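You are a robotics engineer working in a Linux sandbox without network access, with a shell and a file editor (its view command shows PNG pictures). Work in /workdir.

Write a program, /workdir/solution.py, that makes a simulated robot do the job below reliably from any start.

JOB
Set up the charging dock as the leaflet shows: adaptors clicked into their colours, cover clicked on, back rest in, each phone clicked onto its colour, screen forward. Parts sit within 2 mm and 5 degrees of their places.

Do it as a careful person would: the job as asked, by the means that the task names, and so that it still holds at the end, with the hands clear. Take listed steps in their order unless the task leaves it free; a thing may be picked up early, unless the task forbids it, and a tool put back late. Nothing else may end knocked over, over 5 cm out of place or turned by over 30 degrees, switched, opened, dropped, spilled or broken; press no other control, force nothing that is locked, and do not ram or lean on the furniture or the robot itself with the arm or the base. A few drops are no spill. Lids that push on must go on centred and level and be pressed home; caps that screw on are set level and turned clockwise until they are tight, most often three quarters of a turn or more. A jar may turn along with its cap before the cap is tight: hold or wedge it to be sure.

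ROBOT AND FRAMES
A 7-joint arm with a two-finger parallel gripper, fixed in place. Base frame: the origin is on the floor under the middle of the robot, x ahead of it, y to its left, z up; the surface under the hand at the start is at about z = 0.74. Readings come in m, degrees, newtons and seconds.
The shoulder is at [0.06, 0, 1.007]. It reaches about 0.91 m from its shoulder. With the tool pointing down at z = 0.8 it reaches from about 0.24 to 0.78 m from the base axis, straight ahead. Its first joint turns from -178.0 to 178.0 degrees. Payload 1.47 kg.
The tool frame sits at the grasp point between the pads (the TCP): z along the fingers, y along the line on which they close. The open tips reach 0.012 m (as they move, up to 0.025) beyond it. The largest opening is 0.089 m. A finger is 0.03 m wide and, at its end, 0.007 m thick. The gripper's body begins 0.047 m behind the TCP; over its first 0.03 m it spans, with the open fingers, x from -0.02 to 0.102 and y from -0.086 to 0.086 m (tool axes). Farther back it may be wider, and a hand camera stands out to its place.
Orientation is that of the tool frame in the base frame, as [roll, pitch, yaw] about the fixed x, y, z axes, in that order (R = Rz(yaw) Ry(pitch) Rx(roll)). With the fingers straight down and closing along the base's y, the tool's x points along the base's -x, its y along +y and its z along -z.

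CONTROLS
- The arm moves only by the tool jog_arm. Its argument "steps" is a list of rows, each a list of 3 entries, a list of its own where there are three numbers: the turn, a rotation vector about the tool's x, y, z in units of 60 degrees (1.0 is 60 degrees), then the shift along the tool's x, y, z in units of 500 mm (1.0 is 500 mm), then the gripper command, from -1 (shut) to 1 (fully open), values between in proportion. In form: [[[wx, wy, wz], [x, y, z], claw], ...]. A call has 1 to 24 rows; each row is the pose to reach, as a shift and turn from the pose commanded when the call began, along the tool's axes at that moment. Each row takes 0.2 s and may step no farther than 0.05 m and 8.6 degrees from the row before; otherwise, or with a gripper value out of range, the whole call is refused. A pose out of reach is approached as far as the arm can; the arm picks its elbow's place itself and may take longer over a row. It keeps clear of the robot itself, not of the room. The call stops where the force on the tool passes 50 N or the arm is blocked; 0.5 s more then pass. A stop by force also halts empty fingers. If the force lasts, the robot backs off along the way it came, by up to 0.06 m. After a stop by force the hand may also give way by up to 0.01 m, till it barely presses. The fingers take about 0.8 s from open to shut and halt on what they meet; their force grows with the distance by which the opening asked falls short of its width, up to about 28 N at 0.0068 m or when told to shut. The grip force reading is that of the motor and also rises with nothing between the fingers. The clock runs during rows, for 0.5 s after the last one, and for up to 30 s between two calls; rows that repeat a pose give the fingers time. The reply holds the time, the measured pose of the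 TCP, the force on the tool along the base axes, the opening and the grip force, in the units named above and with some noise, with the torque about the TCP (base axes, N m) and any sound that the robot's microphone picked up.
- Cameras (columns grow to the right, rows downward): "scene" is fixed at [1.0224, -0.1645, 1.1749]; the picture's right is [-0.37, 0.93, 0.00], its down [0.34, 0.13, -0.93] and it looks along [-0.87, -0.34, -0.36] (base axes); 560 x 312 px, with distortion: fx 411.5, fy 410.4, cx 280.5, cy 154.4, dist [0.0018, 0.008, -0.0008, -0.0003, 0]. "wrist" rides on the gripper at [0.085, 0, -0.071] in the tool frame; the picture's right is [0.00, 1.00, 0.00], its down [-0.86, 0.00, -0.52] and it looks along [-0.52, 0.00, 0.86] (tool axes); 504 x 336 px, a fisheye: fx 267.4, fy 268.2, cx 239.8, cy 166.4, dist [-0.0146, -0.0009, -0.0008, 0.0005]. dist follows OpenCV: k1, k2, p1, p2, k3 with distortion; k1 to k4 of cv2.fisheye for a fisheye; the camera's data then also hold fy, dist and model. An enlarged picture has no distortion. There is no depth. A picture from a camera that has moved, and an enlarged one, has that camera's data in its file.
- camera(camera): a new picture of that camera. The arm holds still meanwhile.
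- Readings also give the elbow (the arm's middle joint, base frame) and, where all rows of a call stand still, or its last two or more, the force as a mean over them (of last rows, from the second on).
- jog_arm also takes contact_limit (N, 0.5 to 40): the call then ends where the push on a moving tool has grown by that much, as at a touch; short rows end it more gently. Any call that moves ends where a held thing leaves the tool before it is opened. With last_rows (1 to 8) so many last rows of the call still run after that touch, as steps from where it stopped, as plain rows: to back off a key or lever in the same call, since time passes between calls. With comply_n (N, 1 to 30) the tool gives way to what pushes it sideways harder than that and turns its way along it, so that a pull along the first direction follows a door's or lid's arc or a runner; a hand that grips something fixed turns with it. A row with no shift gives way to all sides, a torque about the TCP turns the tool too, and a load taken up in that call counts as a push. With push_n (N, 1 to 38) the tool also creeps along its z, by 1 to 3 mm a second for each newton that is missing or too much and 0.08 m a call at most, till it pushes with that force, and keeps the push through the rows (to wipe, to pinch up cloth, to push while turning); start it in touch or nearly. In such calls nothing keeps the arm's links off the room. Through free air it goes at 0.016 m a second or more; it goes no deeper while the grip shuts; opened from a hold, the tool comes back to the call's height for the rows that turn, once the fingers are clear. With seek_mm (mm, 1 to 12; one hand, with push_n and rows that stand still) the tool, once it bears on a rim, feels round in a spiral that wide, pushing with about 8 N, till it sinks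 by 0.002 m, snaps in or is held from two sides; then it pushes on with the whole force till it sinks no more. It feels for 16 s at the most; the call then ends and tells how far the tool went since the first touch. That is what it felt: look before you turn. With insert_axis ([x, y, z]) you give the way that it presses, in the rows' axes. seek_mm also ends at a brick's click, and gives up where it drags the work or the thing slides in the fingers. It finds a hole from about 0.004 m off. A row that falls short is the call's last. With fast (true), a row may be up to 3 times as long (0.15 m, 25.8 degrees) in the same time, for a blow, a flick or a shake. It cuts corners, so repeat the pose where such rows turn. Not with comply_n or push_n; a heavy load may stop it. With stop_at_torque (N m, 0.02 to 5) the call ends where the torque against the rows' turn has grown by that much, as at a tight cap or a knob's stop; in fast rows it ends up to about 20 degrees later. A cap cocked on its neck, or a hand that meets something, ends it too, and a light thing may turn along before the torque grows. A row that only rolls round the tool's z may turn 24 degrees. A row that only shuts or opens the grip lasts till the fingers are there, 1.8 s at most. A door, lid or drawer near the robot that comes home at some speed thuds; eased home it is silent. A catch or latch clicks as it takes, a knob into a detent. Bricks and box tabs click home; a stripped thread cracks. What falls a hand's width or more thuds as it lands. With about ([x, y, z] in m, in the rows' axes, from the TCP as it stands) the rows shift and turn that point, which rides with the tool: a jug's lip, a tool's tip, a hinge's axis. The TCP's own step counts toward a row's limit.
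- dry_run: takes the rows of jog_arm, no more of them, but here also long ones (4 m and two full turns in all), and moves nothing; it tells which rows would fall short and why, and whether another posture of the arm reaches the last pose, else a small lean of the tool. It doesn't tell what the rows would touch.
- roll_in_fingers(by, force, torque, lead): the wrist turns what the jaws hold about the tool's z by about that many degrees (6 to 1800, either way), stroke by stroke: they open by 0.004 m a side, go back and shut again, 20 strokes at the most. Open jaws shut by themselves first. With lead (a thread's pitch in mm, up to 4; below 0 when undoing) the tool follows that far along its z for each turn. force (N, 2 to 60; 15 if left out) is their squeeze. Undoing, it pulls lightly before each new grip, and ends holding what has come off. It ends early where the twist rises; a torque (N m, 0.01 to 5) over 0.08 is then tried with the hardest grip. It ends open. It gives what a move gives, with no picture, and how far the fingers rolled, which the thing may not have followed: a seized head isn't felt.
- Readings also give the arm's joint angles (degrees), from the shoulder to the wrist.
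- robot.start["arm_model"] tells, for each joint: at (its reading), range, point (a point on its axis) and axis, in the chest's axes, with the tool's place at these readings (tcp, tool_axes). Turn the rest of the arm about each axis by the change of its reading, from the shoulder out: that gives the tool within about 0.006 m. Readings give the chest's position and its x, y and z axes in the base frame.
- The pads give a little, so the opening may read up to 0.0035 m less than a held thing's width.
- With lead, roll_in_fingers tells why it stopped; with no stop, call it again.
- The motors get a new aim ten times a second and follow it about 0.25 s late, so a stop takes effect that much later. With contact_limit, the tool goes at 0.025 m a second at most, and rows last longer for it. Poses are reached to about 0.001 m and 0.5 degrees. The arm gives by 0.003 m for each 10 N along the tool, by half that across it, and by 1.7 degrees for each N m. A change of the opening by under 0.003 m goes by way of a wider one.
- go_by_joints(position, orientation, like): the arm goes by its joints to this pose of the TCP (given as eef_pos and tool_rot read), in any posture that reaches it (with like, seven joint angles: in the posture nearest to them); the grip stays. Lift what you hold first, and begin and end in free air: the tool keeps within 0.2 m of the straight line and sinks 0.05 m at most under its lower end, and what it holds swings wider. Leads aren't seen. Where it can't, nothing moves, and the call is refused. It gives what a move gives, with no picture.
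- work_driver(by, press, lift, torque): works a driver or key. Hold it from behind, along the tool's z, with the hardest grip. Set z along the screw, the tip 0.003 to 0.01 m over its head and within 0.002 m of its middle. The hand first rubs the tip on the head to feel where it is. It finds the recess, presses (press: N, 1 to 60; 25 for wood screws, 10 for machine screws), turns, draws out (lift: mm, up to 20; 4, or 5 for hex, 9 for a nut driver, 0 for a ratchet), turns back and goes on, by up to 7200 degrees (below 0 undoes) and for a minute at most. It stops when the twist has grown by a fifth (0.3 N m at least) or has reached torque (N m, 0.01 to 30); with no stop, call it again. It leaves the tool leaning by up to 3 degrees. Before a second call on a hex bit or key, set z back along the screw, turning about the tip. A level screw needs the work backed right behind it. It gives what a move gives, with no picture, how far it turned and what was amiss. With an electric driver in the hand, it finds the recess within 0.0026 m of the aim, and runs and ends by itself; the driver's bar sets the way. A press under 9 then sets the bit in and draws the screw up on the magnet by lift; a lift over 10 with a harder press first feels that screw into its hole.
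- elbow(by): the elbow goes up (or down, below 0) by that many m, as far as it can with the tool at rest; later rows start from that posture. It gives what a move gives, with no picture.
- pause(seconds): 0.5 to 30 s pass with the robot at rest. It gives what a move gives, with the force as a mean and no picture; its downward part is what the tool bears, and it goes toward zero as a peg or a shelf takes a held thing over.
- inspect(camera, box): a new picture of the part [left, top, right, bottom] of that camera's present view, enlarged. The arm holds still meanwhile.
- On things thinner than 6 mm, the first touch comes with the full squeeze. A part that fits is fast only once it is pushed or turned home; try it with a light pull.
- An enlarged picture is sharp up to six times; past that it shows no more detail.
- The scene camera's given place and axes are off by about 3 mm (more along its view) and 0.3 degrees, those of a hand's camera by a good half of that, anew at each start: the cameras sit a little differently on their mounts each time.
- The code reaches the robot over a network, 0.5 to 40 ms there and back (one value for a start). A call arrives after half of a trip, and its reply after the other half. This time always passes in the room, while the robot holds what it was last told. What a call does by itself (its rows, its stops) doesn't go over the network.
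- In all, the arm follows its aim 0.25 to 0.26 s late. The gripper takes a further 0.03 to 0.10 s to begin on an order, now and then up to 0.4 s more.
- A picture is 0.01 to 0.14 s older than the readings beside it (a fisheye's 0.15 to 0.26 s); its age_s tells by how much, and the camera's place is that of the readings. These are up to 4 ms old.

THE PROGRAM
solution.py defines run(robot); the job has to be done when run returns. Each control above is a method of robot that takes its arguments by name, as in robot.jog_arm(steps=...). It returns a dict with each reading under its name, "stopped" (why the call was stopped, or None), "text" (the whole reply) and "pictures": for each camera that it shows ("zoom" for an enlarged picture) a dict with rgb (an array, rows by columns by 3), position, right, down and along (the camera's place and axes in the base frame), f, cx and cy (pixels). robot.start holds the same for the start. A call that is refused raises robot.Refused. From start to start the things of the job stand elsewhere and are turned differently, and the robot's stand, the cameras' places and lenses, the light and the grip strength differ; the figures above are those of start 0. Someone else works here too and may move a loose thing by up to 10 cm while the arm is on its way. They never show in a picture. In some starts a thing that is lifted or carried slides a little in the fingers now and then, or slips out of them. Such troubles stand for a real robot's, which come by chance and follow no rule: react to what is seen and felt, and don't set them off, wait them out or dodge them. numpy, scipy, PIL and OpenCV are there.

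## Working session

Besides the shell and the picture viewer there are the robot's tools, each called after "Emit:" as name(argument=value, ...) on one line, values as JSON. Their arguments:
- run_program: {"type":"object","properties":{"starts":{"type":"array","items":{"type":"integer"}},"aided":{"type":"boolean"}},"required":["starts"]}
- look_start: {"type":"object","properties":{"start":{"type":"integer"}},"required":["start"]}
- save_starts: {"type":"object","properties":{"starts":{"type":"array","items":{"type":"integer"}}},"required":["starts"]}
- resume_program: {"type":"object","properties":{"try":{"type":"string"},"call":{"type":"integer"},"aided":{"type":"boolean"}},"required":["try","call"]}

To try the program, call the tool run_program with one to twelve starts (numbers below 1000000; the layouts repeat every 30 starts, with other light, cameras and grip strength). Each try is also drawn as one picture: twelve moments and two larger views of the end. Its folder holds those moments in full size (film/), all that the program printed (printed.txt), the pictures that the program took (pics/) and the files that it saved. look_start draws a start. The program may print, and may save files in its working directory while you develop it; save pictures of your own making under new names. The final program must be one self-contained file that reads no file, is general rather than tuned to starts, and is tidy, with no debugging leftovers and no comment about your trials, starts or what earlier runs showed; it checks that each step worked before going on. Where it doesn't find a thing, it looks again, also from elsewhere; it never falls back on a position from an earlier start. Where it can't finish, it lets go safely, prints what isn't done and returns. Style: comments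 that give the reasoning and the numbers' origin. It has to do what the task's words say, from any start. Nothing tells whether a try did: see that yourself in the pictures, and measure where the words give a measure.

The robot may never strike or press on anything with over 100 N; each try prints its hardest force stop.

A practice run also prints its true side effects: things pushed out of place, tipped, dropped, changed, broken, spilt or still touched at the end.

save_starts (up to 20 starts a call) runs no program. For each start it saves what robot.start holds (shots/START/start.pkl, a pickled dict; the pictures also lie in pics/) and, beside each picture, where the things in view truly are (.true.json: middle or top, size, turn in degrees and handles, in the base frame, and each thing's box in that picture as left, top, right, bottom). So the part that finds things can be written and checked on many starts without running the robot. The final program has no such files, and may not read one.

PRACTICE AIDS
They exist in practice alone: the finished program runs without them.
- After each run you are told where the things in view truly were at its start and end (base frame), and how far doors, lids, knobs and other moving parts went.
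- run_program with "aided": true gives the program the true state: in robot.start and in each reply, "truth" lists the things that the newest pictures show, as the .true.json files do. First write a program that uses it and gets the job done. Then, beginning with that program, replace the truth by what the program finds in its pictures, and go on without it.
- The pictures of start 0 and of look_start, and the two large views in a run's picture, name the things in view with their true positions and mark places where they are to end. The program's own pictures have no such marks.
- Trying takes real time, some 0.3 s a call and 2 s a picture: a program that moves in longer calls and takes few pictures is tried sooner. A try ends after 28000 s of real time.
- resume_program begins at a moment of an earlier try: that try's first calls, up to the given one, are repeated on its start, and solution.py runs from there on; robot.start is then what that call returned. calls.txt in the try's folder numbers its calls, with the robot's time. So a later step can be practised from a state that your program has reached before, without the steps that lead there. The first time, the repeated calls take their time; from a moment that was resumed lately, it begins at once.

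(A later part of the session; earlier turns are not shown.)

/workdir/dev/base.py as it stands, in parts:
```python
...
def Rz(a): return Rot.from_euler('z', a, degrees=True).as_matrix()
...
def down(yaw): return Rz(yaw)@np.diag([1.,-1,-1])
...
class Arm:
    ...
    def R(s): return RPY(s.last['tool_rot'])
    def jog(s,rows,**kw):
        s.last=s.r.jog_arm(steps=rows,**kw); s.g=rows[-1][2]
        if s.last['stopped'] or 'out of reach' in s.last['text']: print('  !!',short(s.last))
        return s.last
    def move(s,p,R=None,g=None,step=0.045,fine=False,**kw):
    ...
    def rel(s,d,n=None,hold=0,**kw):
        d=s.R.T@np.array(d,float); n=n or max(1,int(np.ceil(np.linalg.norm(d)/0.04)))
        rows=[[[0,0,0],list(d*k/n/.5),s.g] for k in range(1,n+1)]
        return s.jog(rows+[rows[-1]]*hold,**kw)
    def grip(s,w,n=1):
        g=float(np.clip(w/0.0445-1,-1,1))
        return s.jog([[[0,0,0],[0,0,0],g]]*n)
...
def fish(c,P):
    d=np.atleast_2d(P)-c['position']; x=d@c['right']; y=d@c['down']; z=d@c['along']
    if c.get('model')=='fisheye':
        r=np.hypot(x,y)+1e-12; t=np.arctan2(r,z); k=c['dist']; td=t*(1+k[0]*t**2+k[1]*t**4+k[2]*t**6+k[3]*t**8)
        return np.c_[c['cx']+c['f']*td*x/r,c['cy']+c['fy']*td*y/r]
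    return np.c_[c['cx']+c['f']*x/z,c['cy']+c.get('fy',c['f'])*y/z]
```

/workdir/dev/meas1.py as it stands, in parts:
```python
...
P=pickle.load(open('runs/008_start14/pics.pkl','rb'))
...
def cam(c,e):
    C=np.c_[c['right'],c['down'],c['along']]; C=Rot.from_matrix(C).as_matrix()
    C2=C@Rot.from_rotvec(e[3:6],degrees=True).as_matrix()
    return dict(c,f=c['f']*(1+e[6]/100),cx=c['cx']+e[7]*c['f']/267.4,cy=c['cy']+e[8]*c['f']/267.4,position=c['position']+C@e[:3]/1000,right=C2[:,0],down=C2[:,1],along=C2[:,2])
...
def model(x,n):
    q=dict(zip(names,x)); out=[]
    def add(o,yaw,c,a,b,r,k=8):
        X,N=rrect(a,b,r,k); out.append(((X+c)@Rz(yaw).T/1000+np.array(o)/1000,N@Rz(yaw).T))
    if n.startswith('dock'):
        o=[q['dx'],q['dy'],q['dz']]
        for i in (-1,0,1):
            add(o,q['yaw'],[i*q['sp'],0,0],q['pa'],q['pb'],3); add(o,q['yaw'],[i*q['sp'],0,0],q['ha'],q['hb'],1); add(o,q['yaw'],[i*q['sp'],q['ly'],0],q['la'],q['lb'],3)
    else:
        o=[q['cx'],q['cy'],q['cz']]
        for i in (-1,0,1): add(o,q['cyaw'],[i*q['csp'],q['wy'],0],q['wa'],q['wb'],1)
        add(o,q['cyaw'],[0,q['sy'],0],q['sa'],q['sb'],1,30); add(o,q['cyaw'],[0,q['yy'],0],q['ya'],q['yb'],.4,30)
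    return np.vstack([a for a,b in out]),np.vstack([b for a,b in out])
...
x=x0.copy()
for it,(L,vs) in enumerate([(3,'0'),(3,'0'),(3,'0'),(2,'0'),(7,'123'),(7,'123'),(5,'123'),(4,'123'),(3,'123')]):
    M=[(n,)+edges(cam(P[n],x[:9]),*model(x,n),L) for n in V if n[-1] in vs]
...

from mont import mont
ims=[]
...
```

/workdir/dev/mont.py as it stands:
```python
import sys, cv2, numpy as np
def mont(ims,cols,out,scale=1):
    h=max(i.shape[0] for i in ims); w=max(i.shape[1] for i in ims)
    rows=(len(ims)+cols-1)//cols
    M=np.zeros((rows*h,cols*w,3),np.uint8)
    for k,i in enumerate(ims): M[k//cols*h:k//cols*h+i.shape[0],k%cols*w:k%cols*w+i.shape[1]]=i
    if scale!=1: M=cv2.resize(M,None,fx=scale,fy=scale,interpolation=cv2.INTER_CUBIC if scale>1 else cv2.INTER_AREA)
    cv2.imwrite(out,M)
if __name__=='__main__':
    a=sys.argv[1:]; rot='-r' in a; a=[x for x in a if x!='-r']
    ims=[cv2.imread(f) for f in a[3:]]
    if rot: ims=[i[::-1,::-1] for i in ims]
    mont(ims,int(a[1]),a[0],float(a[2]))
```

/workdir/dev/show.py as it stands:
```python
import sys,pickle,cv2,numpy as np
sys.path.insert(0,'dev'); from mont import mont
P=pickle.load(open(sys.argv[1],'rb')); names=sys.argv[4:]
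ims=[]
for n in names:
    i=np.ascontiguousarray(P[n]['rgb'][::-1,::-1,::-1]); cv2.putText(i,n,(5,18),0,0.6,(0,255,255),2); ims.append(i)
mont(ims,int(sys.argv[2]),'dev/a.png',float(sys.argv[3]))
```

View /workdir/dev/a.png

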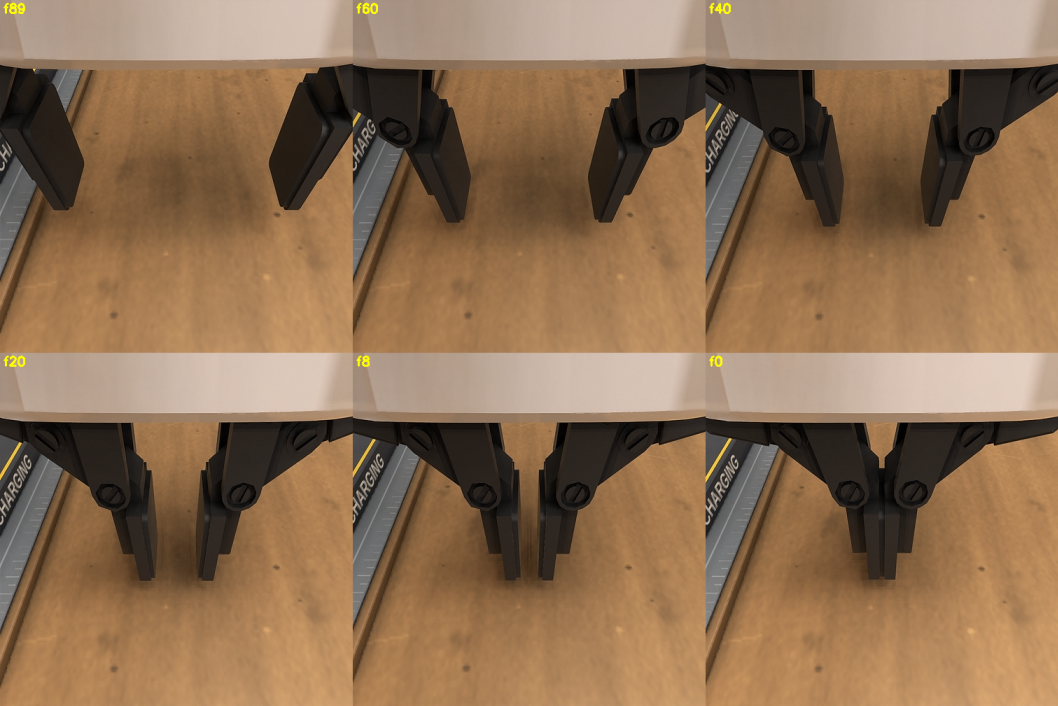

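```bash
cd /workdir; python3 - <<'E'
s=open('dev/meas1.py').read()
s=s.replace("if n.startswith('dock'):","if True:").replace("[(3,'0'),(3,'0'),(3,'0'),(2,'0'),(7,'123'),(7,'123'),(5,'123'),(4,'123'),(3,'123')]","[(3,'0'),(3,'0'),(3,'0'),(2,'0'),(2,'0123'),(2,'0123'),(2,'0123'),(2,'0123')]")
s=s[:s.index("from mont")]
s+='''
def rect(n,o,w,h,k):
    X,Y=np.meshgrid((np.arange(int(w*k))-w*k/2)/k,-(np.arange(int(h*k))-h*k/2)/k)
    Q=(np.c_[X.ravel(),Y.ravel(),0*X.ravel()]@Rz(-90).T+o)/1000
    u=fish(cam(P[n],x[:9]),Q).astype(np.float32).reshape(X.shape+(2,))
    return cv2.remap(P[n]['rgb'],u[...,0],u[...,1],cv2.INTER_CUBIC).astype(float)
def prof(v,k,thr):
    g=np.gradient(v); i=[j for j in range(1,len(g)-1) if abs(g[j])>thr and abs(g[j])>=abs(g[j-1]) and abs(g[j])>abs(g[j+1])]
    return [(round((j-len(v)/2)/k,2),round(g[j],1)) for j in i]
np.set_printoptions(legacy='1.25')
for n,xs in (('covB_1',-78),('covB_2',0),('covB_3',78),('covA_1',-78),('covA_2',0),('covA_3',78)):
    im=rect(n,[496,200,762],260,50,20).mean(2)
    print(n,'y',prof(im[::-1,int((130+xs)*20)-60:int((130+xs)*20)+60].mean(1),20,1.5))
    print(n,'xwin',prof(im[450:500].mean(0),20,1.5),'xslot',prof(im[285:315].mean(0),20,1.5),'xstr',prof(im[835:845].mean(0),20,4))
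'''
open('dev/meas1.py','w').write(s)
E
python3 dev/meas1.py
```

```text
0 [  0.3865   2.3122  -1.7494   0.1556   0.014   -0.0476  -0.0001  -0.       0.0001 598.0929] 0.2892887035755407
1 [ -0.1881   2.3319  -1.4085  -0.019    0.1666   0.1109  -0.0001   0.0001   0.     598.0836] 0.11756710795270464
2 [ -0.1746   2.3527  -1.4077  -0.0119   0.1626   0.1114  -0.0001   0.0001   0.     598.0833] 0.11942365954625246
3 [ -0.1737   2.3534  -1.4078  -0.0117   0.1623   0.1113  -0.0001   0.0001   0.     598.0834] 0.1189945986807365
4 [ -0.098    2.3785  -1.4409  -0.0019   0.1134   0.1468  -0.0001   0.0002  -0.     598.0867] 0.20504416865702355
5 [ -0.0912   2.3789  -1.4428  -0.002    0.1115   0.1466  -0.0001   0.0002  -0.     598.0869] 0.20584854977471584
6 [ -0.0912   2.3789  -1.4428  -0.002    0.1115   0.1466  -0.0001   0.0002  -0.     598.0869] 0.20582597802636987
7 [ -0.0912   2.379   -1.4428  -0.002    0.1115   0.1466  -0.0001   0.0002  -0.     598.0869] 0.20583076155590704
{'ex': -0.09, 'ey': 2.38, 'ez': -1.44, 'rx': -0.0, 'ry': 0.11, 'rz': 0.15, 'fs': -0.0, 'fu': 0.0, 'fv': -0.0, 'dx': 598.09, 'dy': 200.08, 'dz': 772.0, 'yaw': -90.14, 'sp': 77.85, 'pa': 14.01, 'pb': 9.91, 'ha': 6.21, 'hb': 2.46, 'la': 24.99, 'lb': 7.26, 'ly': -33.3, 'cx': 496.0, 'cy': 200.0, 'cz': 762.0, 'cyaw': -90.0, 'wa': 9.3, 'wb': 4.4, 'wy': 0.0, 'sa': 110.5, 'sb': 2.3, 'sy': 8.3, 'ya': 114.0, 'yb': 1.0, 'yy': -18.5, 'csp': 78.0}
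[('dockA_0', 0.17), ('dockA_1', 0.07), ('dockA_2', 0.36), ('dockA_3', 0.14), ('dockB_0', 0.17), ('dockB_1', 0.6), ('dockB_2', 0.34), ('dockB_3', 0.49), ('dockC_0', 0.22), ('dockC_1', 0.31), ('dockC_2', 0.25), ('dockC_3', 0.33), ('covA_0', 0.15), ('covA_1', nan), ('covA_2', nan), ('covA_3', nan), ('covB_0', 0.37), ('covB_1', nan), ('covB_2', nan), ('covB_3', nan)]
covB_1 y [(-24.4, -5.0), (-24.25, -5.7), (-19.85, 5.6), (-19.6, -12.9), (-19.15, 2.4), (-18.95, 6.3), (-18.65, -2.9), (-17.55, -3.4), (-17.45, -2.6), (-17.2, 25.8), (-16.95, -3.2), (-16.8, -2.6), (-15.5, 4.0), (-15.2, -21.2), (-14.9, 8.4), (-2.5, 4.4), (-2.15, -16.2), (-1.85, 3.7), (6.2, -3.7), (6.7, 5.9), (7.9, 5.8), (8.2, -17.6), (8.5, 4.1), (11.5, 1.7), (11.85, -5.9), (12.15, 3.6), (12.45, -2.4), (12.75, 11.7), (13.05, -3.5), (19.25, 2.7), (19.55, -8.2), (19.85, 1.9), (21.85, 1.7), (22.0, 2.1), (24.5, 6.0)]
covB_1 xwin [(-119.8, 4.4), (-119.55, -11.8), (-119.2, 6.7), (-87.8, 4.1), (-87.45, -16.3), (-87.15, 5.6), (-82.15, -2.1), (-81.75, 7.5), (-68.95, -1.6), (-68.55, 10.4), (-47.45, 5.2), (-47.2, -29.0)] xslot [(-119.8, 2.2), (-119.45, -11.9), (-119.2, 6.9), (-110.75, 5.0), (-110.55, -21.8), (-110.15, 2.5), (-109.95, -1.6), (-104.2, 2.3), (-104.05, 2.6), (-47.4, 1.6), (-47.2, -10.6)] xstr [(-119.45, -11.0), (-119.15, 4.6), (-112.95, 16.1), (-47.45, 5.8), (-47.25, -55.0)]
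covB_2 y [(-24.6, -5.3), (-24.45, -4.7), (-20.1, 3.2), (-19.8, -11.9), (-19.6, 2.4), (-19.15, 9.3), (-18.85, -2.4), (-17.65, -4.1), (-17.35, 31.7), (-17.15, -5.5), (-15.55, 4.2), (-15.35, -32.7), (-15.15, 4.8), (-15.05, 4.8), (-2.55, 3.1), (-2.35, -18.4), (-2.05, 3.1), (6.15, -3.2), (6.55, 6.3), (7.8, 4.7), (8.0, -23.0), (8.35, 5.4), (11.65, -6.0), (12.0, 4.0), (12.65, 12.7), (12.9, -3.7), (19.15, 2.9), (19.45, -12.2), (19.65, 4.1), (20.05, -2.0), (21.55, 3.2), (24.4, 5.6)]
covB_2 xwin [(-36.85, 34.6), (-36.65, -5.2), (-9.9, 2.0), (-9.6, -10.2), (-9.05, -4.4), (8.95, 3.6), (9.35, 8.8), (40.1, -26.8)] xslot [(-36.85, 14.5), (-36.65, -3.1), (40.15, -8.3)] xstr [(-36.9, 63.6), (-36.7, -7.0), (39.85, 8.0), (40.05, -54.4)]
covB_3 y [(-24.85, -4.8), (-24.7, -5.3), (-21.9, -1.6), (-20.3, 2.1), (-20.0, -6.6), (-19.65, 1.6), (-19.35, 1.8), (-17.85, -5.1), (-17.6, 22.4), (-17.25, -7.2), (-17.05, 1.5), (-15.95, 4.0), (-15.8, 2.2), (-15.55, -27.1), (-15.35, 7.0), (-2.8, 4.4), (-2.5, -13.3), (-2.2, 2.8), (-0.7, 2.5), (6.0, 2.8), (6.1, 2.7), (6.4, 2.1), (7.8, -13.3), (8.15, 3.5), (11.1, 1.7), (11.35, -2.6), (11.75, 5.6), (12.05, -3.1), (12.3, 9.1), (18.85, 1.7), (19.15, -6.0), (19.45, 2.2), (19.75, -3.3), (21.55, 3.6), (22.35, 1.8), (24.05, 4.2)]
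covB_3 xwin [(49.8, 26.6), (50.05, -4.5), (67.85, 3.1), (68.2, -11.3), (68.5, 1.9), (81.6, -2.5), (86.9, -2.6), (87.15, 9.0), (87.5, -1.5), (121.05, 2.9)] xslot [(49.85, 8.8), (103.7, 3.3), (104.2, -3.0), (109.95, -1.9), (110.25, 8.0), (110.6, -2.1), (121.1, 2.6)] xstr [(49.7, 51.2), (49.95, -5.0), (112.4, 9.0), (112.65, -35.4), (112.85, 11.2)]
covA_1 y [(-19.05, -4.0), (-17.45, -5.4), (-17.05, 16.3), (-16.65, -5.3), (-15.75, -2.2), (-15.5, 7.0), (-15.05, -23.4), (-14.75, 13.1), (-14.5, -2.5), (-2.35, 5.7), (-2.05, -17.2), (-1.65, 2.9), (6.6, -3.1), (6.95, 14.6), (7.3, -4.3), (8.05, 3.1), (8.35, -15.6), (8.75, 3.1), (12.45, -2.6), (12.9, 17.6), (13.35, -3.7), (19.35, 2.7), (19.75, -9.7), (20.0, 2.2), (20.75, -4.4)]
covA_1 xwin [(-119.6, -7.5), (-119.35, 3.2), (-87.95, 4.1), (-87.65, -19.8), (-87.3, 3.5), (-69.0, -3.0), (-68.7, 20.1), (-68.35, -2.8), (-48.5, -15.2)] xslot [(-119.9, 1.6), (-119.6, -8.3), (-119.3, 3.4), (-111.0, 3.8), (-110.65, -21.5), (-110.35, 3.8), (-47.35, -2.5)] xstr [(-119.45, -7.9), (-113.1, 8.0), (-51.1, 5.0), (-50.9, -40.4)]
covA_2 y [(-19.25, -3.4), (-17.65, -5.5), (-17.3, 18.9), (-17.0, -2.8), (-15.55, 4.3), (-15.3, -25.5), (-14.9, 4.6), (-2.55, 4.9), (-2.25, -19.2), (-1.95, 2.8), (6.3, -1.7), (6.4, -2.2), (6.75, 21.7), (7.0, -4.3), (7.65, -1.6), (7.8, 7.0), (8.1, -19.5), (8.4, 2.5), (12.35, -4.7), (12.65, 19.3), (13.05, -3.9), (19.2, 3.6), (19.5, -11.7), (19.75, 2.4), (20.55, -6.3)]
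covA_2 xwin [(-38.75, 25.6), (-38.45, -2.1), (-10.05, 2.0), (-9.8, -14.7), (-9.45, -3.9), (8.8, 4.2), (8.9, 4.1), (9.15, 16.6), (9.5, -2.3), (37.65, 2.1), (37.9, -24.1)] xslot [(-37.8, 5.3), (37.1, -5.1)] xstr [(-40.65, 65.1), (39.6, -65.4)]
covA_3 y [(-19.05, -4.5), (-17.8, -2.6), (-17.65, -4.8), (-17.35, 25.8), (-17.05, -4.8), (-15.75, 5.8), (-15.45, -25.9), (-15.15, 3.3), (-14.95, 3.9), (-2.65, 3.2), (-2.3, -13.9), (-1.95, 4.9), (6.25, -2.5), (6.6, 14.7), (6.95, -3.3), (7.7, 3.1), (8.05, -14.3), (8.4, 4.5), (12.25, -4.0), (12.6, 17.9), (12.95, -6.1), (19.1, 1.8), (19.4, -8.6), (19.75, 2.6), (20.45, -4.4)]
covA_3 xwin [(47.65, 18.3), (47.95, -1.6), (67.7, 5.0), (68.0, -21.4), (68.35, 4.2), (86.55, -2.1), (86.9, 14.9), (87.2, -2.9), (118.8, 4.6)] xslot [(46.6, 3.8), (108.65, 1.5), (109.35, 1.7), (109.65, -2.6), (109.95, 16.2), (110.25, -2.6), (118.85, 5.8)] xstr [(49.8, 50.4), (50.05, -4.7), (112.3, -24.8), (112.65, 5.5), (118.65, 8.6)]
numpy/_core/fromnumeric.py:3860: RuntimeWarning: Mean of empty slice.
  return _methods._mean(a, axis=axis, dtype=dtype,
numpy/_core/_methods.py:144: RuntimeWarning: invalid value encountered in scalar divide
  ret = ret.dtype.type(ret / rcount)
```

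```bash
cd /workdir
cat >> dev/base.py <<'E'
def brief(r):
    extra=[l for l in r['text'].split('\n') if not l.startswith(('chest','elbow','joint','t:','eef','tool_rot','wrist_','grip_w','finger_f'))]
    return f"t{r['t']} p{np.round(np.array(r['eef_pos'])*1000,1).tolist()} r{r['tool_rot']} F{r['wrist_force']} T{r['wrist_torque']} w{r['grip_width']*1000:.1f} {r['finger_force']} "+' | '.join(extra)
short=brief
E
cat dev/base.py > solution.py; cat >> solution.py <<'E'
def run(robot):
    a=Arm(robot)
    D=np.array([0.598,0.2,0.772]); B=Rz(-90); R=down(90)
    W=lambda *x: D+B@np.array(x)/1000
    pics={}
    def snap(n,box=[190,150,290,250]):
        a.last=robot.pause(seconds=0.6)
        v=robot.inspect(camera='wrist',box=box)['pictures']['zoom']; v['p']=a.last['eef_pos']; v['rot']=a.last['tool_rot']; pics[n]=v
    def fine(p,v=False):
        a.move(p,R)
        for i in range(3):
            a.last=robot.pause(seconds=0.5)
            if v: print('  err',np.round((a.p-p)*1000,1),a.last['tool_rot'])
            if i<2: a.move(p,R)
    a.move([0.45,0.25,0.95],R,g=-0.5)
    for n,y,x,off in (('r',50,-78,(0,0)),('g',-70,0,(0,0.7)),('b',-10,78,(1.0,0))):
        a.move(W(-215,y,60),R,g=-0.5); fine(W(-215,y,17.3),n=='r')
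        print(n,'grip',brief(a.grip(0,2))); snap(n+'0')
        print('lift',brief(a.rel([0,0,0.03],n=5))); snap(n+'1')
        a.move(W(x,0,55),R); fine(W(x+off[0],off[1],42),n=='r'); snap(n+'2')
        for k in range(9):
            r=a.rel([0,0,-0.002],n=1,hold=2); print('  dn',brief(r))
            if r['wrist_force'][2]>25: break
        snap(n+'3')
        a.grip(0.022); print(brief(a.rel([0,0,0.03]))); snap(n+'4')
    pickle.dump(pics,open('pics.pkl','wb'))
E
```

```text
(no output)
```

Emit:
run_program(starts=[14], aided=true)

```text
start 14: the program ran to its end; ended at 102 s after 104 calls; force stops 0; side effects: none; picture: runs/009_start14/film.png
truly, at the start (base frame, m): white back rest middle [0.696, 0.2, 0.784], turned -90.0 degrees; red adaptor middle [0.648, 0.415, 0.766], turned -90.0 degrees; green adaptor middle [0.528, 0.415, 0.766], turned -90.0 degrees; blue adaptor middle [0.588, 0.415, 0.766], turned -90.0 degrees; dark dock cover middle [0.496, 0.2, 0.755], turned -90.0 degrees; red cased phone middle [0.666, -0.069, 0.812], turned -90.0 degrees; green cased phone middle [0.51, 0.005, 0.812], turned -90.0 degrees; blue cased phone middle [0.588, -0.032, 0.812], turned -90.0 degrees; white charging dock middle [0.598, 0.2, 0.76], turned -90.0 degrees; grey work board middle [0.588, 0.2, 0.755], turned -90.0 degrees
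truly, at the end (base frame, m): white back rest middle [0.696, 0.2, 0.784], turned -90.0 degrees; red adaptor middle [0.601, 0.211, 0.778], turned -90.0 degrees; green adaptor middle [0.601, 0.135, 0.776], turned -88.0 degrees; blue adaptor middle [0.601, 0.102, 0.781], turned -25.0 degrees; dark dock cover middle [0.496, 0.2, 0.755], turned -90.0 degrees; green cased phone middle [0.51, 0.005, 0.812], turned -90.0 degrees; blue cased phone middle [0.588, -0.032, 0.812], turned -90.0 degrees; white charging dock middle [0.601, 0.134, 0.76], turned -90.0 degrees; grey work board middle [0.588, 0.2, 0.755], turned -90.0 degrees; dock leaflet middle [0.839, 0.198, 0.873], turned -90.0 degrees
, -0.01] w7.8 27.9 mean force: [-3.46, -0.53, 7.0]
  dn t32.6 p[598.3, 278.8, 803.3] r[-179.6, 0.1, 89.9] F[-4.1, -0.1, 9.4] T[-0.05, 0.18, -0.01] w7.8 27.8 mean force: [-4.77, -0.29, 9.23]
  dn t33.7 p[598.3, 278.9, 800.2] r[-179.6, 0.1, 89.9] F[-4.7, 0.7, 5.8] T[-0.02, 0.11, -0.01] w7.8 28.1 mean force: [-3.19, -0.09, 6.86] | heard: snap
t37.0 p[597.8, 278.7, 826.1] r[-179.7, 0.1, 90.0] F[0.5, -0.3, -1.0] T[0.01, 0.04, 0.0] w22.3 0.0 
g grip t47.5 p[527.3, 415.3, 789.5] r[-180.0, -0.1, 90.1] F[0.3, -0.9, 1.0] T[0.04, -0.02, 0.02] w8.0 27.7 mean force: [0.11, 0.28, 0.07]
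lift t50.1 p[526.7, 415.7, 819.0] r[-180.0, -0.1, 90.1] F[-0.8, -0.4, 0.3] T[0.02, -0.04, 0.01] w8.0 28.4 
  dn t61.9 p[598.4, 200.1, 812.4] r[180.0, 0.0, 89.8] F[-0.1, -0.7, 0.3] T[0.02, -0.02, 0.01] w8.0 27.9 mean force: [0.32, 0.16, -0.11]
  dn t63.0 p[598.6, 200.3, 810.1] r[180.0, 0.0, 89.8] F[0.3, 0.5, 0.1] T[0.02, -0.03, 0.0] w8.0 28.0 mean force: [0.09, 0.3, -0.22]
  dn t64.2 p[598.3, 200.3, 808.7] r[-179.9, 0.0, 89.8] F[-2.1, -1.0, 1.2] T[-0.01, 0.03, 0.03] w8.0 27.2 mean force: [-1.51, 0.27, 1.66]
  dn t65.3 p[598.2, 200.4, 807.5] r[-179.9, 0.0, 89.8] F[-1.6, -0.7, 2.3] T[-0.02, 0.05, 0.02] w8.0 28.5 mean force: [-1.54, -0.32, 2.86]
  dn t66.4 p[598.1, 200.9, 805.2] r[-179.8, 0.1, 89.8] F[-2.8, -0.1, 2.4] T[0.0, 0.1, 0.03] w8.0 27.3 mean force: [-3.13, -0.33, 2.87]
  dn t67.5 p[598.3, 200.7, 804.8] r[-179.8, 0.0, 89.8] F[-3.2, -0.4, 4.7] T[0.03, 0.13, -0.03] w8.0 28.3 mean force: [-3.11, 0.66, 5.08]
  dn t68.6 p[598.4, 200.7, 803.9] r[-179.9, 0.0, 89.8] F[-3.6, -0.4, 6.8] T[-0.01, 0.14, 0.0] w8.0 27.9 mean force: [-3.57, -0.41, 7.23]
  dn t69.7 p[598.4, 200.7, 802.8] r[-179.9, 0.0, 89.8] F[-4.2, -0.7, 8.9] T[0.0, 0.21, 0.0] w8.0 27.7 mean force: [-5.14, -1.03, 9.83]
  dn t70.8 p[598.2, 200.9, 799.5] r[-179.9, -0.1, 89.8] F[-3.8, -0.3, 6.8] T[0.03, 0.19, 0.0] w8.0 27.9 mean force: [-4.91, 0.33, 7.11] | heard: snap
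t74.2 p[598.0, 200.6, 826.3] r[-179.9, 0.0, 89.8] F[-0.2, 0.6, 0.4] T[-0.03, 0.0, 0.0] w22.1 0.2 
b grip t83.5 p[588.1, 414.8, 789.3] r[-179.9, 0.2, 90.0] F[0.2, -0.3, 0.5] T[0.0, 0.0, 0.04] w8.2 28.1 mean force: [-0.33, 0.0, -0.22]
lift t86.2 p[588.9, 415.0, 818.8] r[-179.9, 0.2, 90.0] F[0.8, -0.2, -1.1] T[0.02, -0.03, -0.03] w8.2 28.0 
  dn t96.7 p[600.5, 115.8, 810.0] r[179.4, 0.2, 89.4] F[-2.6, -8.0, 26.9] T[0.1, 0.06, 0.04] w8.2 27.8 mean force: [-1.99, -7.6, 27.65]
t100.4 p[593.6, 121.4, 821.2] r[-179.2, 0.5, 90.2] F[-0.2, 0.9, 0.0] T[0.01, -0.06, 0.01] w21.5 0.0
```

```bash
cd /workdir; head -22 runs/009_start14/printed.txt | cut -c1-170; python3 dev/show.py runs/009_start14/pics.pkl 4 0.75 r0 r1 r2 r3 r4 g2 g3 g4 b0 b1 b2 b3
```

```text
  err [ 0.2  1.  -0.6] [-179.9, 0.1, 90.0]
  err [-0.3 -0.4  0.8] [-179.9, 0.1, 90.0]
  err [ 0.8  0.1 -0.5] [-179.9, 0.1, 90.0]
r grip t11.9 p[648.3, 415.6, 789.5] r[179.9, 0.0, 90.0] F[0.4, 0.6, 1.6] T[0.01, 0.0, 0.0] w7.8 28.4 mean force: [0.24, -0.03, 0.31]
lift t14.7 p[648.2, 415.3, 819.0] r[179.9, 0.0, 90.0] F[0.0, 0.5, -0.2] T[0.02, 0.02, 0.02] w7.8 27.9 
  err [0.7 0.1 1.4] [179.9, 0.0, 90.0]
  err [-0.3 -0.4 -0.5] [179.9, 0.0, 90.0]
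  err [0.8 0.2 0.7] [-179.7, 0.2, 90.0]
  dn t24.8 p[599.0, 278.2, 812.4] r[-179.7, 0.2, 90.0] F[-0.1, 0.5, 0.5] T[-0.01, 0.0, 0.0] w7.8 27.8 mean force: [0.02, -0.27, -0.25]
  dn t25.9 p[598.6, 278.4, 810.5] r[-179.6, 0.2, 90.0] F[-0.8, 0.0, 0.0] T[0.0, 0.02, 0.02] w7.8 27.7 mean force: [-0.7, -0.16, 0.58]
  dn t27.0 p[598.5, 278.7, 809.1] r[-179.6, 0.1, 90.0] F[-1.2, 1.7, 1.1] T[0.07, 0.01, -0.03] w7.8 28.3 mean force: [-1.13, 0.73, 2.03]
  dn t28.1 p[598.3, 278.7, 807.6] r[-179.6, 0.0, 90.0] F[-1.3, 1.4, 2.8] T[0.06, 0.07, -0.01] w7.8 28.1 mean force: [-1.78, 1.31, 3.17]
  dn t29.2 p[598.4, 278.8, 806.0] r[-179.7, 0.1, 90.0] F[-1.0, 1.0, 3.5] T[0.08, 0.06, 0.0] w7.8 27.9 mean force: [-1.4, 0.93, 2.72]
  dn t30.3 p[598.5, 278.9, 805.1] r[-179.6, 0.1, 89.9] F[-2.2, 0.4, 4.9] T[-0.02, 0.09, -0.01] w7.8 27.5 mean force: [-2.36, 0.43, 4.66]
  dn t31.5 p[598.5, 279.0, 804.1] r[-179.6, 0.1, 89.9] F[-3.2, -0.1, 7.8] T[0.01, 0.16, -0.01] w7.8 27.9 mean force: [-3.46, -0.53, 7.0]
  dn t32.6 p[598.3, 278.8, 803.3] r[-179.6, 0.1, 89.9] F[-4.1, -0.1, 9.4] T[-0.05, 0.18, -0.01] w7.8 27.8 mean force: [-4.77, -0.29, 9.23]
  dn t33.7 p[598.3, 278.9, 800.2] r[-179.6, 0.1, 89.9] F[-4.7, 0.7, 5.8] T[-0.02, 0.11, -0.01] w7.8 28.1 mean force: [-3.19, -0.09, 6.86] | heard: snap
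t37.0 p[597.8, 278.7, 826.1] r[-179.7, 0.1, 90.0] F[0.5, -0.3, -1.0] T[0.01, 0.04, 0.0] w22.3 0.0 
g grip t47.5 p[527.3, 415.3, 789.5] r[-180.0, -0.1, 90.1] F[0.3, -0.9, 1.0] T[0.04, -0.02, 0.02] w8.0 27.7 mean force: [0.11, 0.28, 0.07]
lift t50.1 p[526.7, 415.7, 819.0] r[-180.0, -0.1, 90.1] F[-0.8, -0.4, 0.3] T[0.02, -0.04, 0.01] w8.0 28.4 
  dn t61.9 p[598.4, 200.1, 812.4] r[180.0, 0.0, 89.8] F[-0.1, -0.7, 0.3] T[0.02, -0.02, 0.01] w8.0 27.9 mean force: [0.32, 0.16, -0.11]
  dn t63.0 p[598.6, 200.3, 810.1] r[180.0, 0.0, 89.8] F[0.3, 0.5, 0.1] T[0.02, -0.03, 0.0] w8.0 28.0 mean force: [0.09, 0.3, -0.22]
```

View /workdir/dev/a.png

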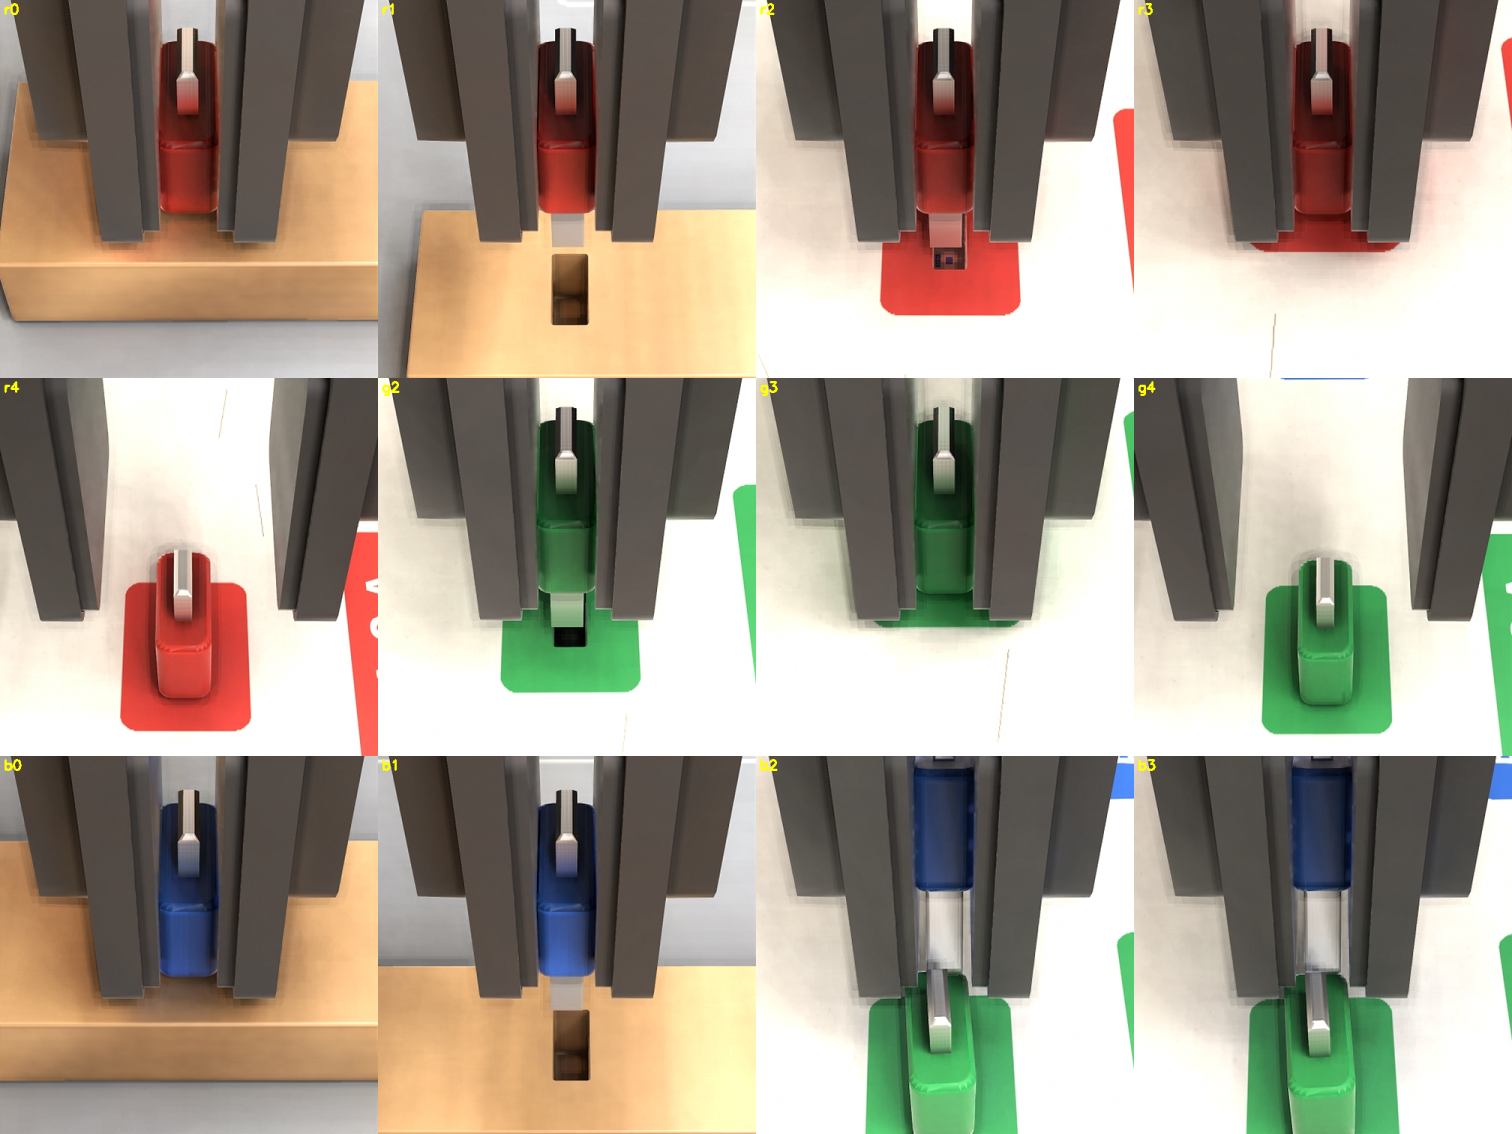

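```bash
cd /workdir
cat dev/base.py > solution.py; cat >> solution.py <<'E'
def run(robot):
    a=Arm(robot); R=down(90)
    a.move([0.55,0.2,0.9],R,g=-0.5); a.last=robot.pause(seconds=1)
    p0=a.p; c=np.zeros(3)
    def go(d,**kw):
        nonlocal c
        d=np.array(d)/1000; c=c+d; dd=R.T@d; n=kw.pop('n',1)
        r=a.jog([[[0,0,0],list(dd*k/n/.5),-0.5] for k in range(1,n+1)],**kw); e1=a.p-p0-c; a.last=robot.pause(seconds=1)
        print(d*1000,np.round(e1*1000,1),np.round((a.p-p0-c)*1000,1),a.last['tool_rot'],kw or '')
    for d in [(0,0,0)]*3+[(.3,0,0)]*4+[(-.3,0,0)]*4+[(1,0,0),(-1,0,0)]*2+[(0,.5,0)]*3+[(0,0,-1)]*4+[(0,0,-5)]*3+[(0,0,30),(0,0,-30)]*2+[(20,0,0),(-20,0,0)]*2: go(d)
    for i in range(3): go((0,0,-10),n=5,contact_limit=3); go((0,0,10),n=5,contact_limit=3)
E
```

```text
(no output)
```

Emit:
run_program(starts=[14], aided=true)

```text
start 14: the program ran to its end; ended at 97 s after 80 calls; force stops 0; side effects: none; picture: runs/010_start14/film.png
truly, at the start (base frame, m): white back rest middle [0.696, 0.2, 0.784], turned -90.0 degrees; red adaptor middle [0.648, 0.415, 0.766], turned -90.0 degrees; green adaptor middle [0.528, 0.415, 0.766], turned -90.0 degrees; blue adaptor middle [0.588, 0.415, 0.766], turned -90.0 degrees; dark dock cover middle [0.496, 0.2, 0.755], turned -90.0 degrees; red cased phone middle [0.666, -0.069, 0.812], turned -90.0 degrees; green cased phone middle [0.51, 0.005, 0.812], turned -90.0 degrees; blue cased phone middle [0.588, -0.032, 0.812], turned -90.0 degrees; white charging dock middle [0.598, 0.2, 0.76], turned -90.0 degrees; grey work board middle [0.588, 0.2, 0.755], turned -90.0 degrees
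truly, at the end (base frame, m): white back rest middle [0.696, 0.2, 0.784], turned -90.0 degrees; red adaptor middle [0.648, 0.415, 0.766], turned -90.0 degrees; green adaptor middle [0.528, 0.415, 0.766], turned -90.0 degrees; blue adaptor middle [0.588, 0.415, 0.766], turned -90.0 degrees; dark dock cover middle [0.496, 0.2, 0.755], turned -90.0 degrees; red cased phone middle [0.666, -0.069, 0.812], turned -90.0 degrees; green cased phone middle [0.51, 0.005, 0.812], turned -90.0 degrees; blue cased phone middle [0.588, -0.032, 0.812], turned -90.0 degrees; white charging dock middle [0.598, 0.2, 0.76], turned -90.0 degrees; grey work board middle [0.588, 0.2, 0.755], turned -90.0 degrees; dock leaflet middle [0.839, 0.198, 0.873], turned -90.0 degrees
.8] [-0.2 -0.9  0.8] [-179.8, -0.1, 89.9] 
[0.3 0.  0. ] [ 0.2 -0.7  0.9] [ 0.2 -0.7  0.9] [-179.8, -0.1, 89.9] 
[-0.3  0.   0. ] [ 0.5 -0.7  0.9] [ 0.5 -0.7  0.9] [-179.8, -0.1, 89.9] 
[-0.3  0.   0. ] [ 0.8 -0.7  0.9] [ 0.8 -0.7  0.9] [-179.8, -0.1, 89.9] 
[-0.3  0.   0. ] [-0.  -1.   0.9] [-0.  -1.   0.9] [-179.8, -0.1, 89.9] 
[-0.3  0.   0. ] [-0.   0.2  0.9] [-0.   0.1  0.9] [-179.8, -0.1, 89.9] 
[1. 0. 0.] [ 0.3 -0.6  0.8] [ 0.3 -0.6  0.8] [-179.8, -0.1, 89.9] 
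[-1.  0.  0.] [ 0.5 -0.8  0.9] [ 0.6 -0.7  0.9] [-179.8, -0.1, 89.9] 
[1. 0. 0.] [-0.4 -0.7  0.9] [-0.4 -0.7  0.9] [-179.8, -0.1, 89.9] 
[-1.  0.  0.] [ 0.6 -0.7  0.9] [ 0.6 -0.7  0.9] [-179.8, -0.1, 89.9] 
[0.  0.5 0. ] [ 0.  -0.3  0.9] [ 0.1 -0.4  0.9] [-179.8, -0.1, 89.9] 
[0.  0.5 0. ] [ 0.1 -0.9  0.9] [ 0.1 -0.9  0.9] [-179.8, -0.1, 89.9] 
[0.  0.5 0. ] [ 0.6 -0.2  0.9] [ 0.6 -0.2  0.9] [-179.8, -0.1, 89.9] 
[ 0.  0. -1.] [ 0.6 -0.2  0.9] [ 0.6 -0.2  1. ] [-179.8, -0.1, 89.9] 
[ 0.  0. -1.] [ 0.4 -0.2  0.8] [ 0.4 -0.2  1. ] [-179.8, -0.1, 89.9] 
[ 0.  0. -1.] [-0.3 -0.7  0.7] [-0.2 -0.7  0.9] [-179.8, -0.1, 89.9] 
[ 0.  0. -1.] [-0.4 -0.7  0.8] [-0.2 -0.6  1. ] [-179.8, -0.1, 89.9] 
[ 0.  0. -5.] [ 0.1 -0.4  0.7] [ 0.3 -0.4  1.1] [-179.8, -0.1, 89.9] 
[ 0.  0. -5.] [ 0.7 -0.3  1.3] [ 0.7 -0.3  1.5] [-179.8, -0.1, 89.9] 
[ 0.  0. -5.] [-0.1 -0.7  1.1] [-0.2 -0.7  1.2] [-179.8, -0.1, 89.9] 
[ 0.  0. 30.] [ 0.  -0.8  1.3] [ 0.1 -0.7  1. ] [-179.8, -0.1, 89.9] 
[  0.   0. -30.] [-0.1 -0.3  1.2] [-0.2 -0.2  1.4] [-179.8, -0.1, 89.9] 
[ 0.  0. 30.] [-1.  -0.7  1. ] [-0.8 -0.9  0.8] [-179.8, -0.1, 89.9] 
[  0.   0. -30.] [-0.9 -0.7  0.3] [-0.9 -0.8  0.5] [-179.8, -0.1, 89.9] 
[20.  0.  0.] [-1.1 -0.1  0.7] [-1.2 -0.6  0.8] [-179.8, -0.1, 89.9] 
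[-20.   0.   0.] [-0.1 -1.1  0.8] [ 0.  -0.7  0.8] [-179.8, -0.1, 89.9] 
[20.  0.  0.] [-0.  -0.8  1.1] [-0.3 -0.9  1.1] [-179.8, -0.1, 89.9] 
[-20.   0.   0.] [ 0.1 -0.8  0.4] [ 0.  -0.5  0.1] [-179.8, -0.1, 89.9] 
[  0.   0. -10.] [-0.1 -0.4  0.9] [ 0.  -0.4  1.2] [-179.8, -0.1, 89.9] {'contact_limit': 3}
[ 0.  0. 10.] [-0.1 -0.2  1.2] [-0.4 -0.3  0.7] [-179.8, -0.1, 89.9] {'contact_limit': 3}
[  0.   0. -10.] [-0.1 -0.9  0.5] [-0.1 -0.7  0.9] [-179.8, -0.1, 89.9] {'contact_limit': 3}
[ 0.  0. 10.] [ 0.2 -0.1  1.2] [ 0.2 -0.2  0.9] [-179.8, -0.1, 89.9] {'contact_limit': 3}
[  0.   0. -10.] [ 0.1 -1.   0.3] [ 0.2 -0.8  0.6] [-179.8, -0.1, 89.9] {'contact_limit': 3}
[ 0.  0. 10.] [ 0.1 -0.2  1.2] [ 0.1 -0.3  1. ] [-179.8, -0.1, 89.9] {'contact_limit': 3}
```

```bash
cd /workdir; head -16 runs/010_start14/printed.txt
```

```text
[0. 0. 0.] [0.1 0.  0. ] [0.1 0.  0. ] [-179.8, -0.1, 89.9] 
[0. 0. 0.] [0.1 0.  0. ] [0. 0. 0.] [-179.8, -0.1, 89.9] 
[0. 0. 0.] [0. 0. 0.] [0. 0. 0.] [-179.8, -0.1, 89.9] 
[0.3 0.  0. ] [ 0.3 -0.8  0.8] [ 0.4 -0.9  0.8] [-179.8, -0.1, 89.9] 
[0.3 0.  0. ] [ 0.1 -0.9  0.8] [ 0.1 -0.9  0.8] [-179.8, -0.1, 89.9] 
[0.3 0.  0. ] [-0.2 -0.9  0.8] [-0.2 -0.9  0.8] [-179.8, -0.1, 89.9] 
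[0.3 0.  0. ] [ 0.2 -0.7  0.9] [ 0.2 -0.7  0.9] [-179.8, -0.1, 89.9] 
[-0.3  0.   0. ] [ 0.5 -0.7  0.9] [ 0.5 -0.7  0.9] [-179.8, -0.1, 89.9] 
[-0.3  0.   0. ] [ 0.8 -0.7  0.9] [ 0.8 -0.7  0.9] [-179.8, -0.1, 89.9] 
[-0.3  0.   0. ] [-0.  -1.   0.9] [-0.  -1.   0.9] [-179.8, -0.1, 89.9] 
[-0.3  0.   0. ] [-0.   0.2  0.9] [-0.   0.1  0.9] [-179.8, -0.1, 89.9] 
[1. 0. 0.] [ 0.3 -0.6  0.8] [ 0.3 -0.6  0.8] [-179.8, -0.1, 89.9] 
[-1.  0.  0.] [ 0.5 -0.8  0.9] [ 0.6 -0.7  0.9] [-179.8, -0.1, 89.9] 
[1. 0. 0.] [-0.4 -0.7  0.9] [-0.4 -0.7  0.9] [-179.8, -0.1, 89.9] 
[-1.  0.  0.] [ 0.6 -0.7  0.9] [ 0.6 -0.7  0.9] [-179.8, -0.1, 89.9] 
[0.  0.5 0. ] [ 0.  -0.3  0.9] [ 0.1 -0.4  0.9] [-179.8, -0.1, 89.9] 
```

```bash
cd /workdir
cat >> dev/base.py <<'E'
def truth(r,name):
    for t in r.get('truth') or []:
        if name in t['name']: return t['centre'],t['yaw'],t['tilt']
class X(Arm):
    def setup(a,D,yaw):
        a.D=np.array(D); a.B=Rz(yaw); a.RR=down(yaw+180); a.pics={}
    def W(a,*x): return a.D+a.B@np.array(x)/1000
    def snap(a,n,box=[190,150,290,250],cam='wrist'):
        a.last=a.r.pause(seconds=0.6)
        r=a.r.inspect(camera=cam,box=box); v=r['pictures']['zoom']; v['p']=a.last['eef_pos']; v['rot']=a.last['tool_rot']; a.pics[n]=v
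        pickle.dump(a.pics,open('pics.pkl','wb'))
        return r
    def fine(a,p,R=None,tol=0.00035):
        a.move(p,a.RR if R is None else R)
        for i in range(8):
            e=p-a.p
            if np.linalg.norm(e[:2])<tol and abs(e[2])<0.0007: break
            a.rel(e*0.7)
    def still(a,n=2,**kw): return a.jog([[[0,0,0],[0,0,0],a.g]]*n,**kw)
    def log(a,tag):
        r=a.last; extra=[l for l in r['text'].split('\n') if not l.startswith(('chest','elbow','joint','t:','eef','tool_rot','wrist_','grip_w','finger_f','mean f'))]
        print(tag,np.round(a.B.T@(a.p-a.D)*1000,1).tolist(),r['tool_rot'],'F',np.round(a.B.T@r.get('mean force',r['wrist_force']),1).tolist(),'T',np.round(a.B.T@r['wrist_torque'],2).tolist(),'w',r['grip_width']*1000,*[e[:170] for e in extra])
E
sed -i "s/        if s.last\['stopped'\] or 'out of reach' in s.last\['text'\]: print/        if (s.last['stopped'] and 'contact_limit' not in kw) or 'out of reach' in s.last['text']: print/" dev/base.py
cat dev/base.py > solution.py; cat >> solution.py <<'E'
def run(robot):
    a=X(robot); a.setup([0.598,0.2,0.772],-90); W=a.W; R=a.RR
    a.move([0.45,0.25,0.95],R,g=-0.5)
    for n,y,x,off in (('b',-10,78,(0,1.2)),('g',-70,0,(2,0)),('r',50,-78,(1.2,0))):
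        a.move(W(-215,y,80),R,g=-0.5); a.fine(W(-215,y,17.3))
        a.grip(0,2); a.log(n+' grip')
        a.rel([0,0,0.065],n=5)
        a.move(W(x,0,80),R); a.fine(W(x+off[0],off[1],42)); a.log('above')
        a.rel([0,0,-0.012],n=12,contact_limit=3); a.log('touch')
        if n=='g': a.still(3,push_n=15,seek_mm=3); a.log('seek')
        else:
            for k in range(3): a.still(6,push_n=15,comply_n=1.5); a.log('push')
        a.snap(n+'3')
        a.grip(0.022); a.rel([0,0,0.05]); r=a.snap(n+'4',[100,50,400,300]); print(truth(r,'charging dock'),truth(r,n and {'r':'red ad','g':'green ad','b':'blue ad'}[n]))
    print(a.last.keys())
E
```

```text
(no output)
```

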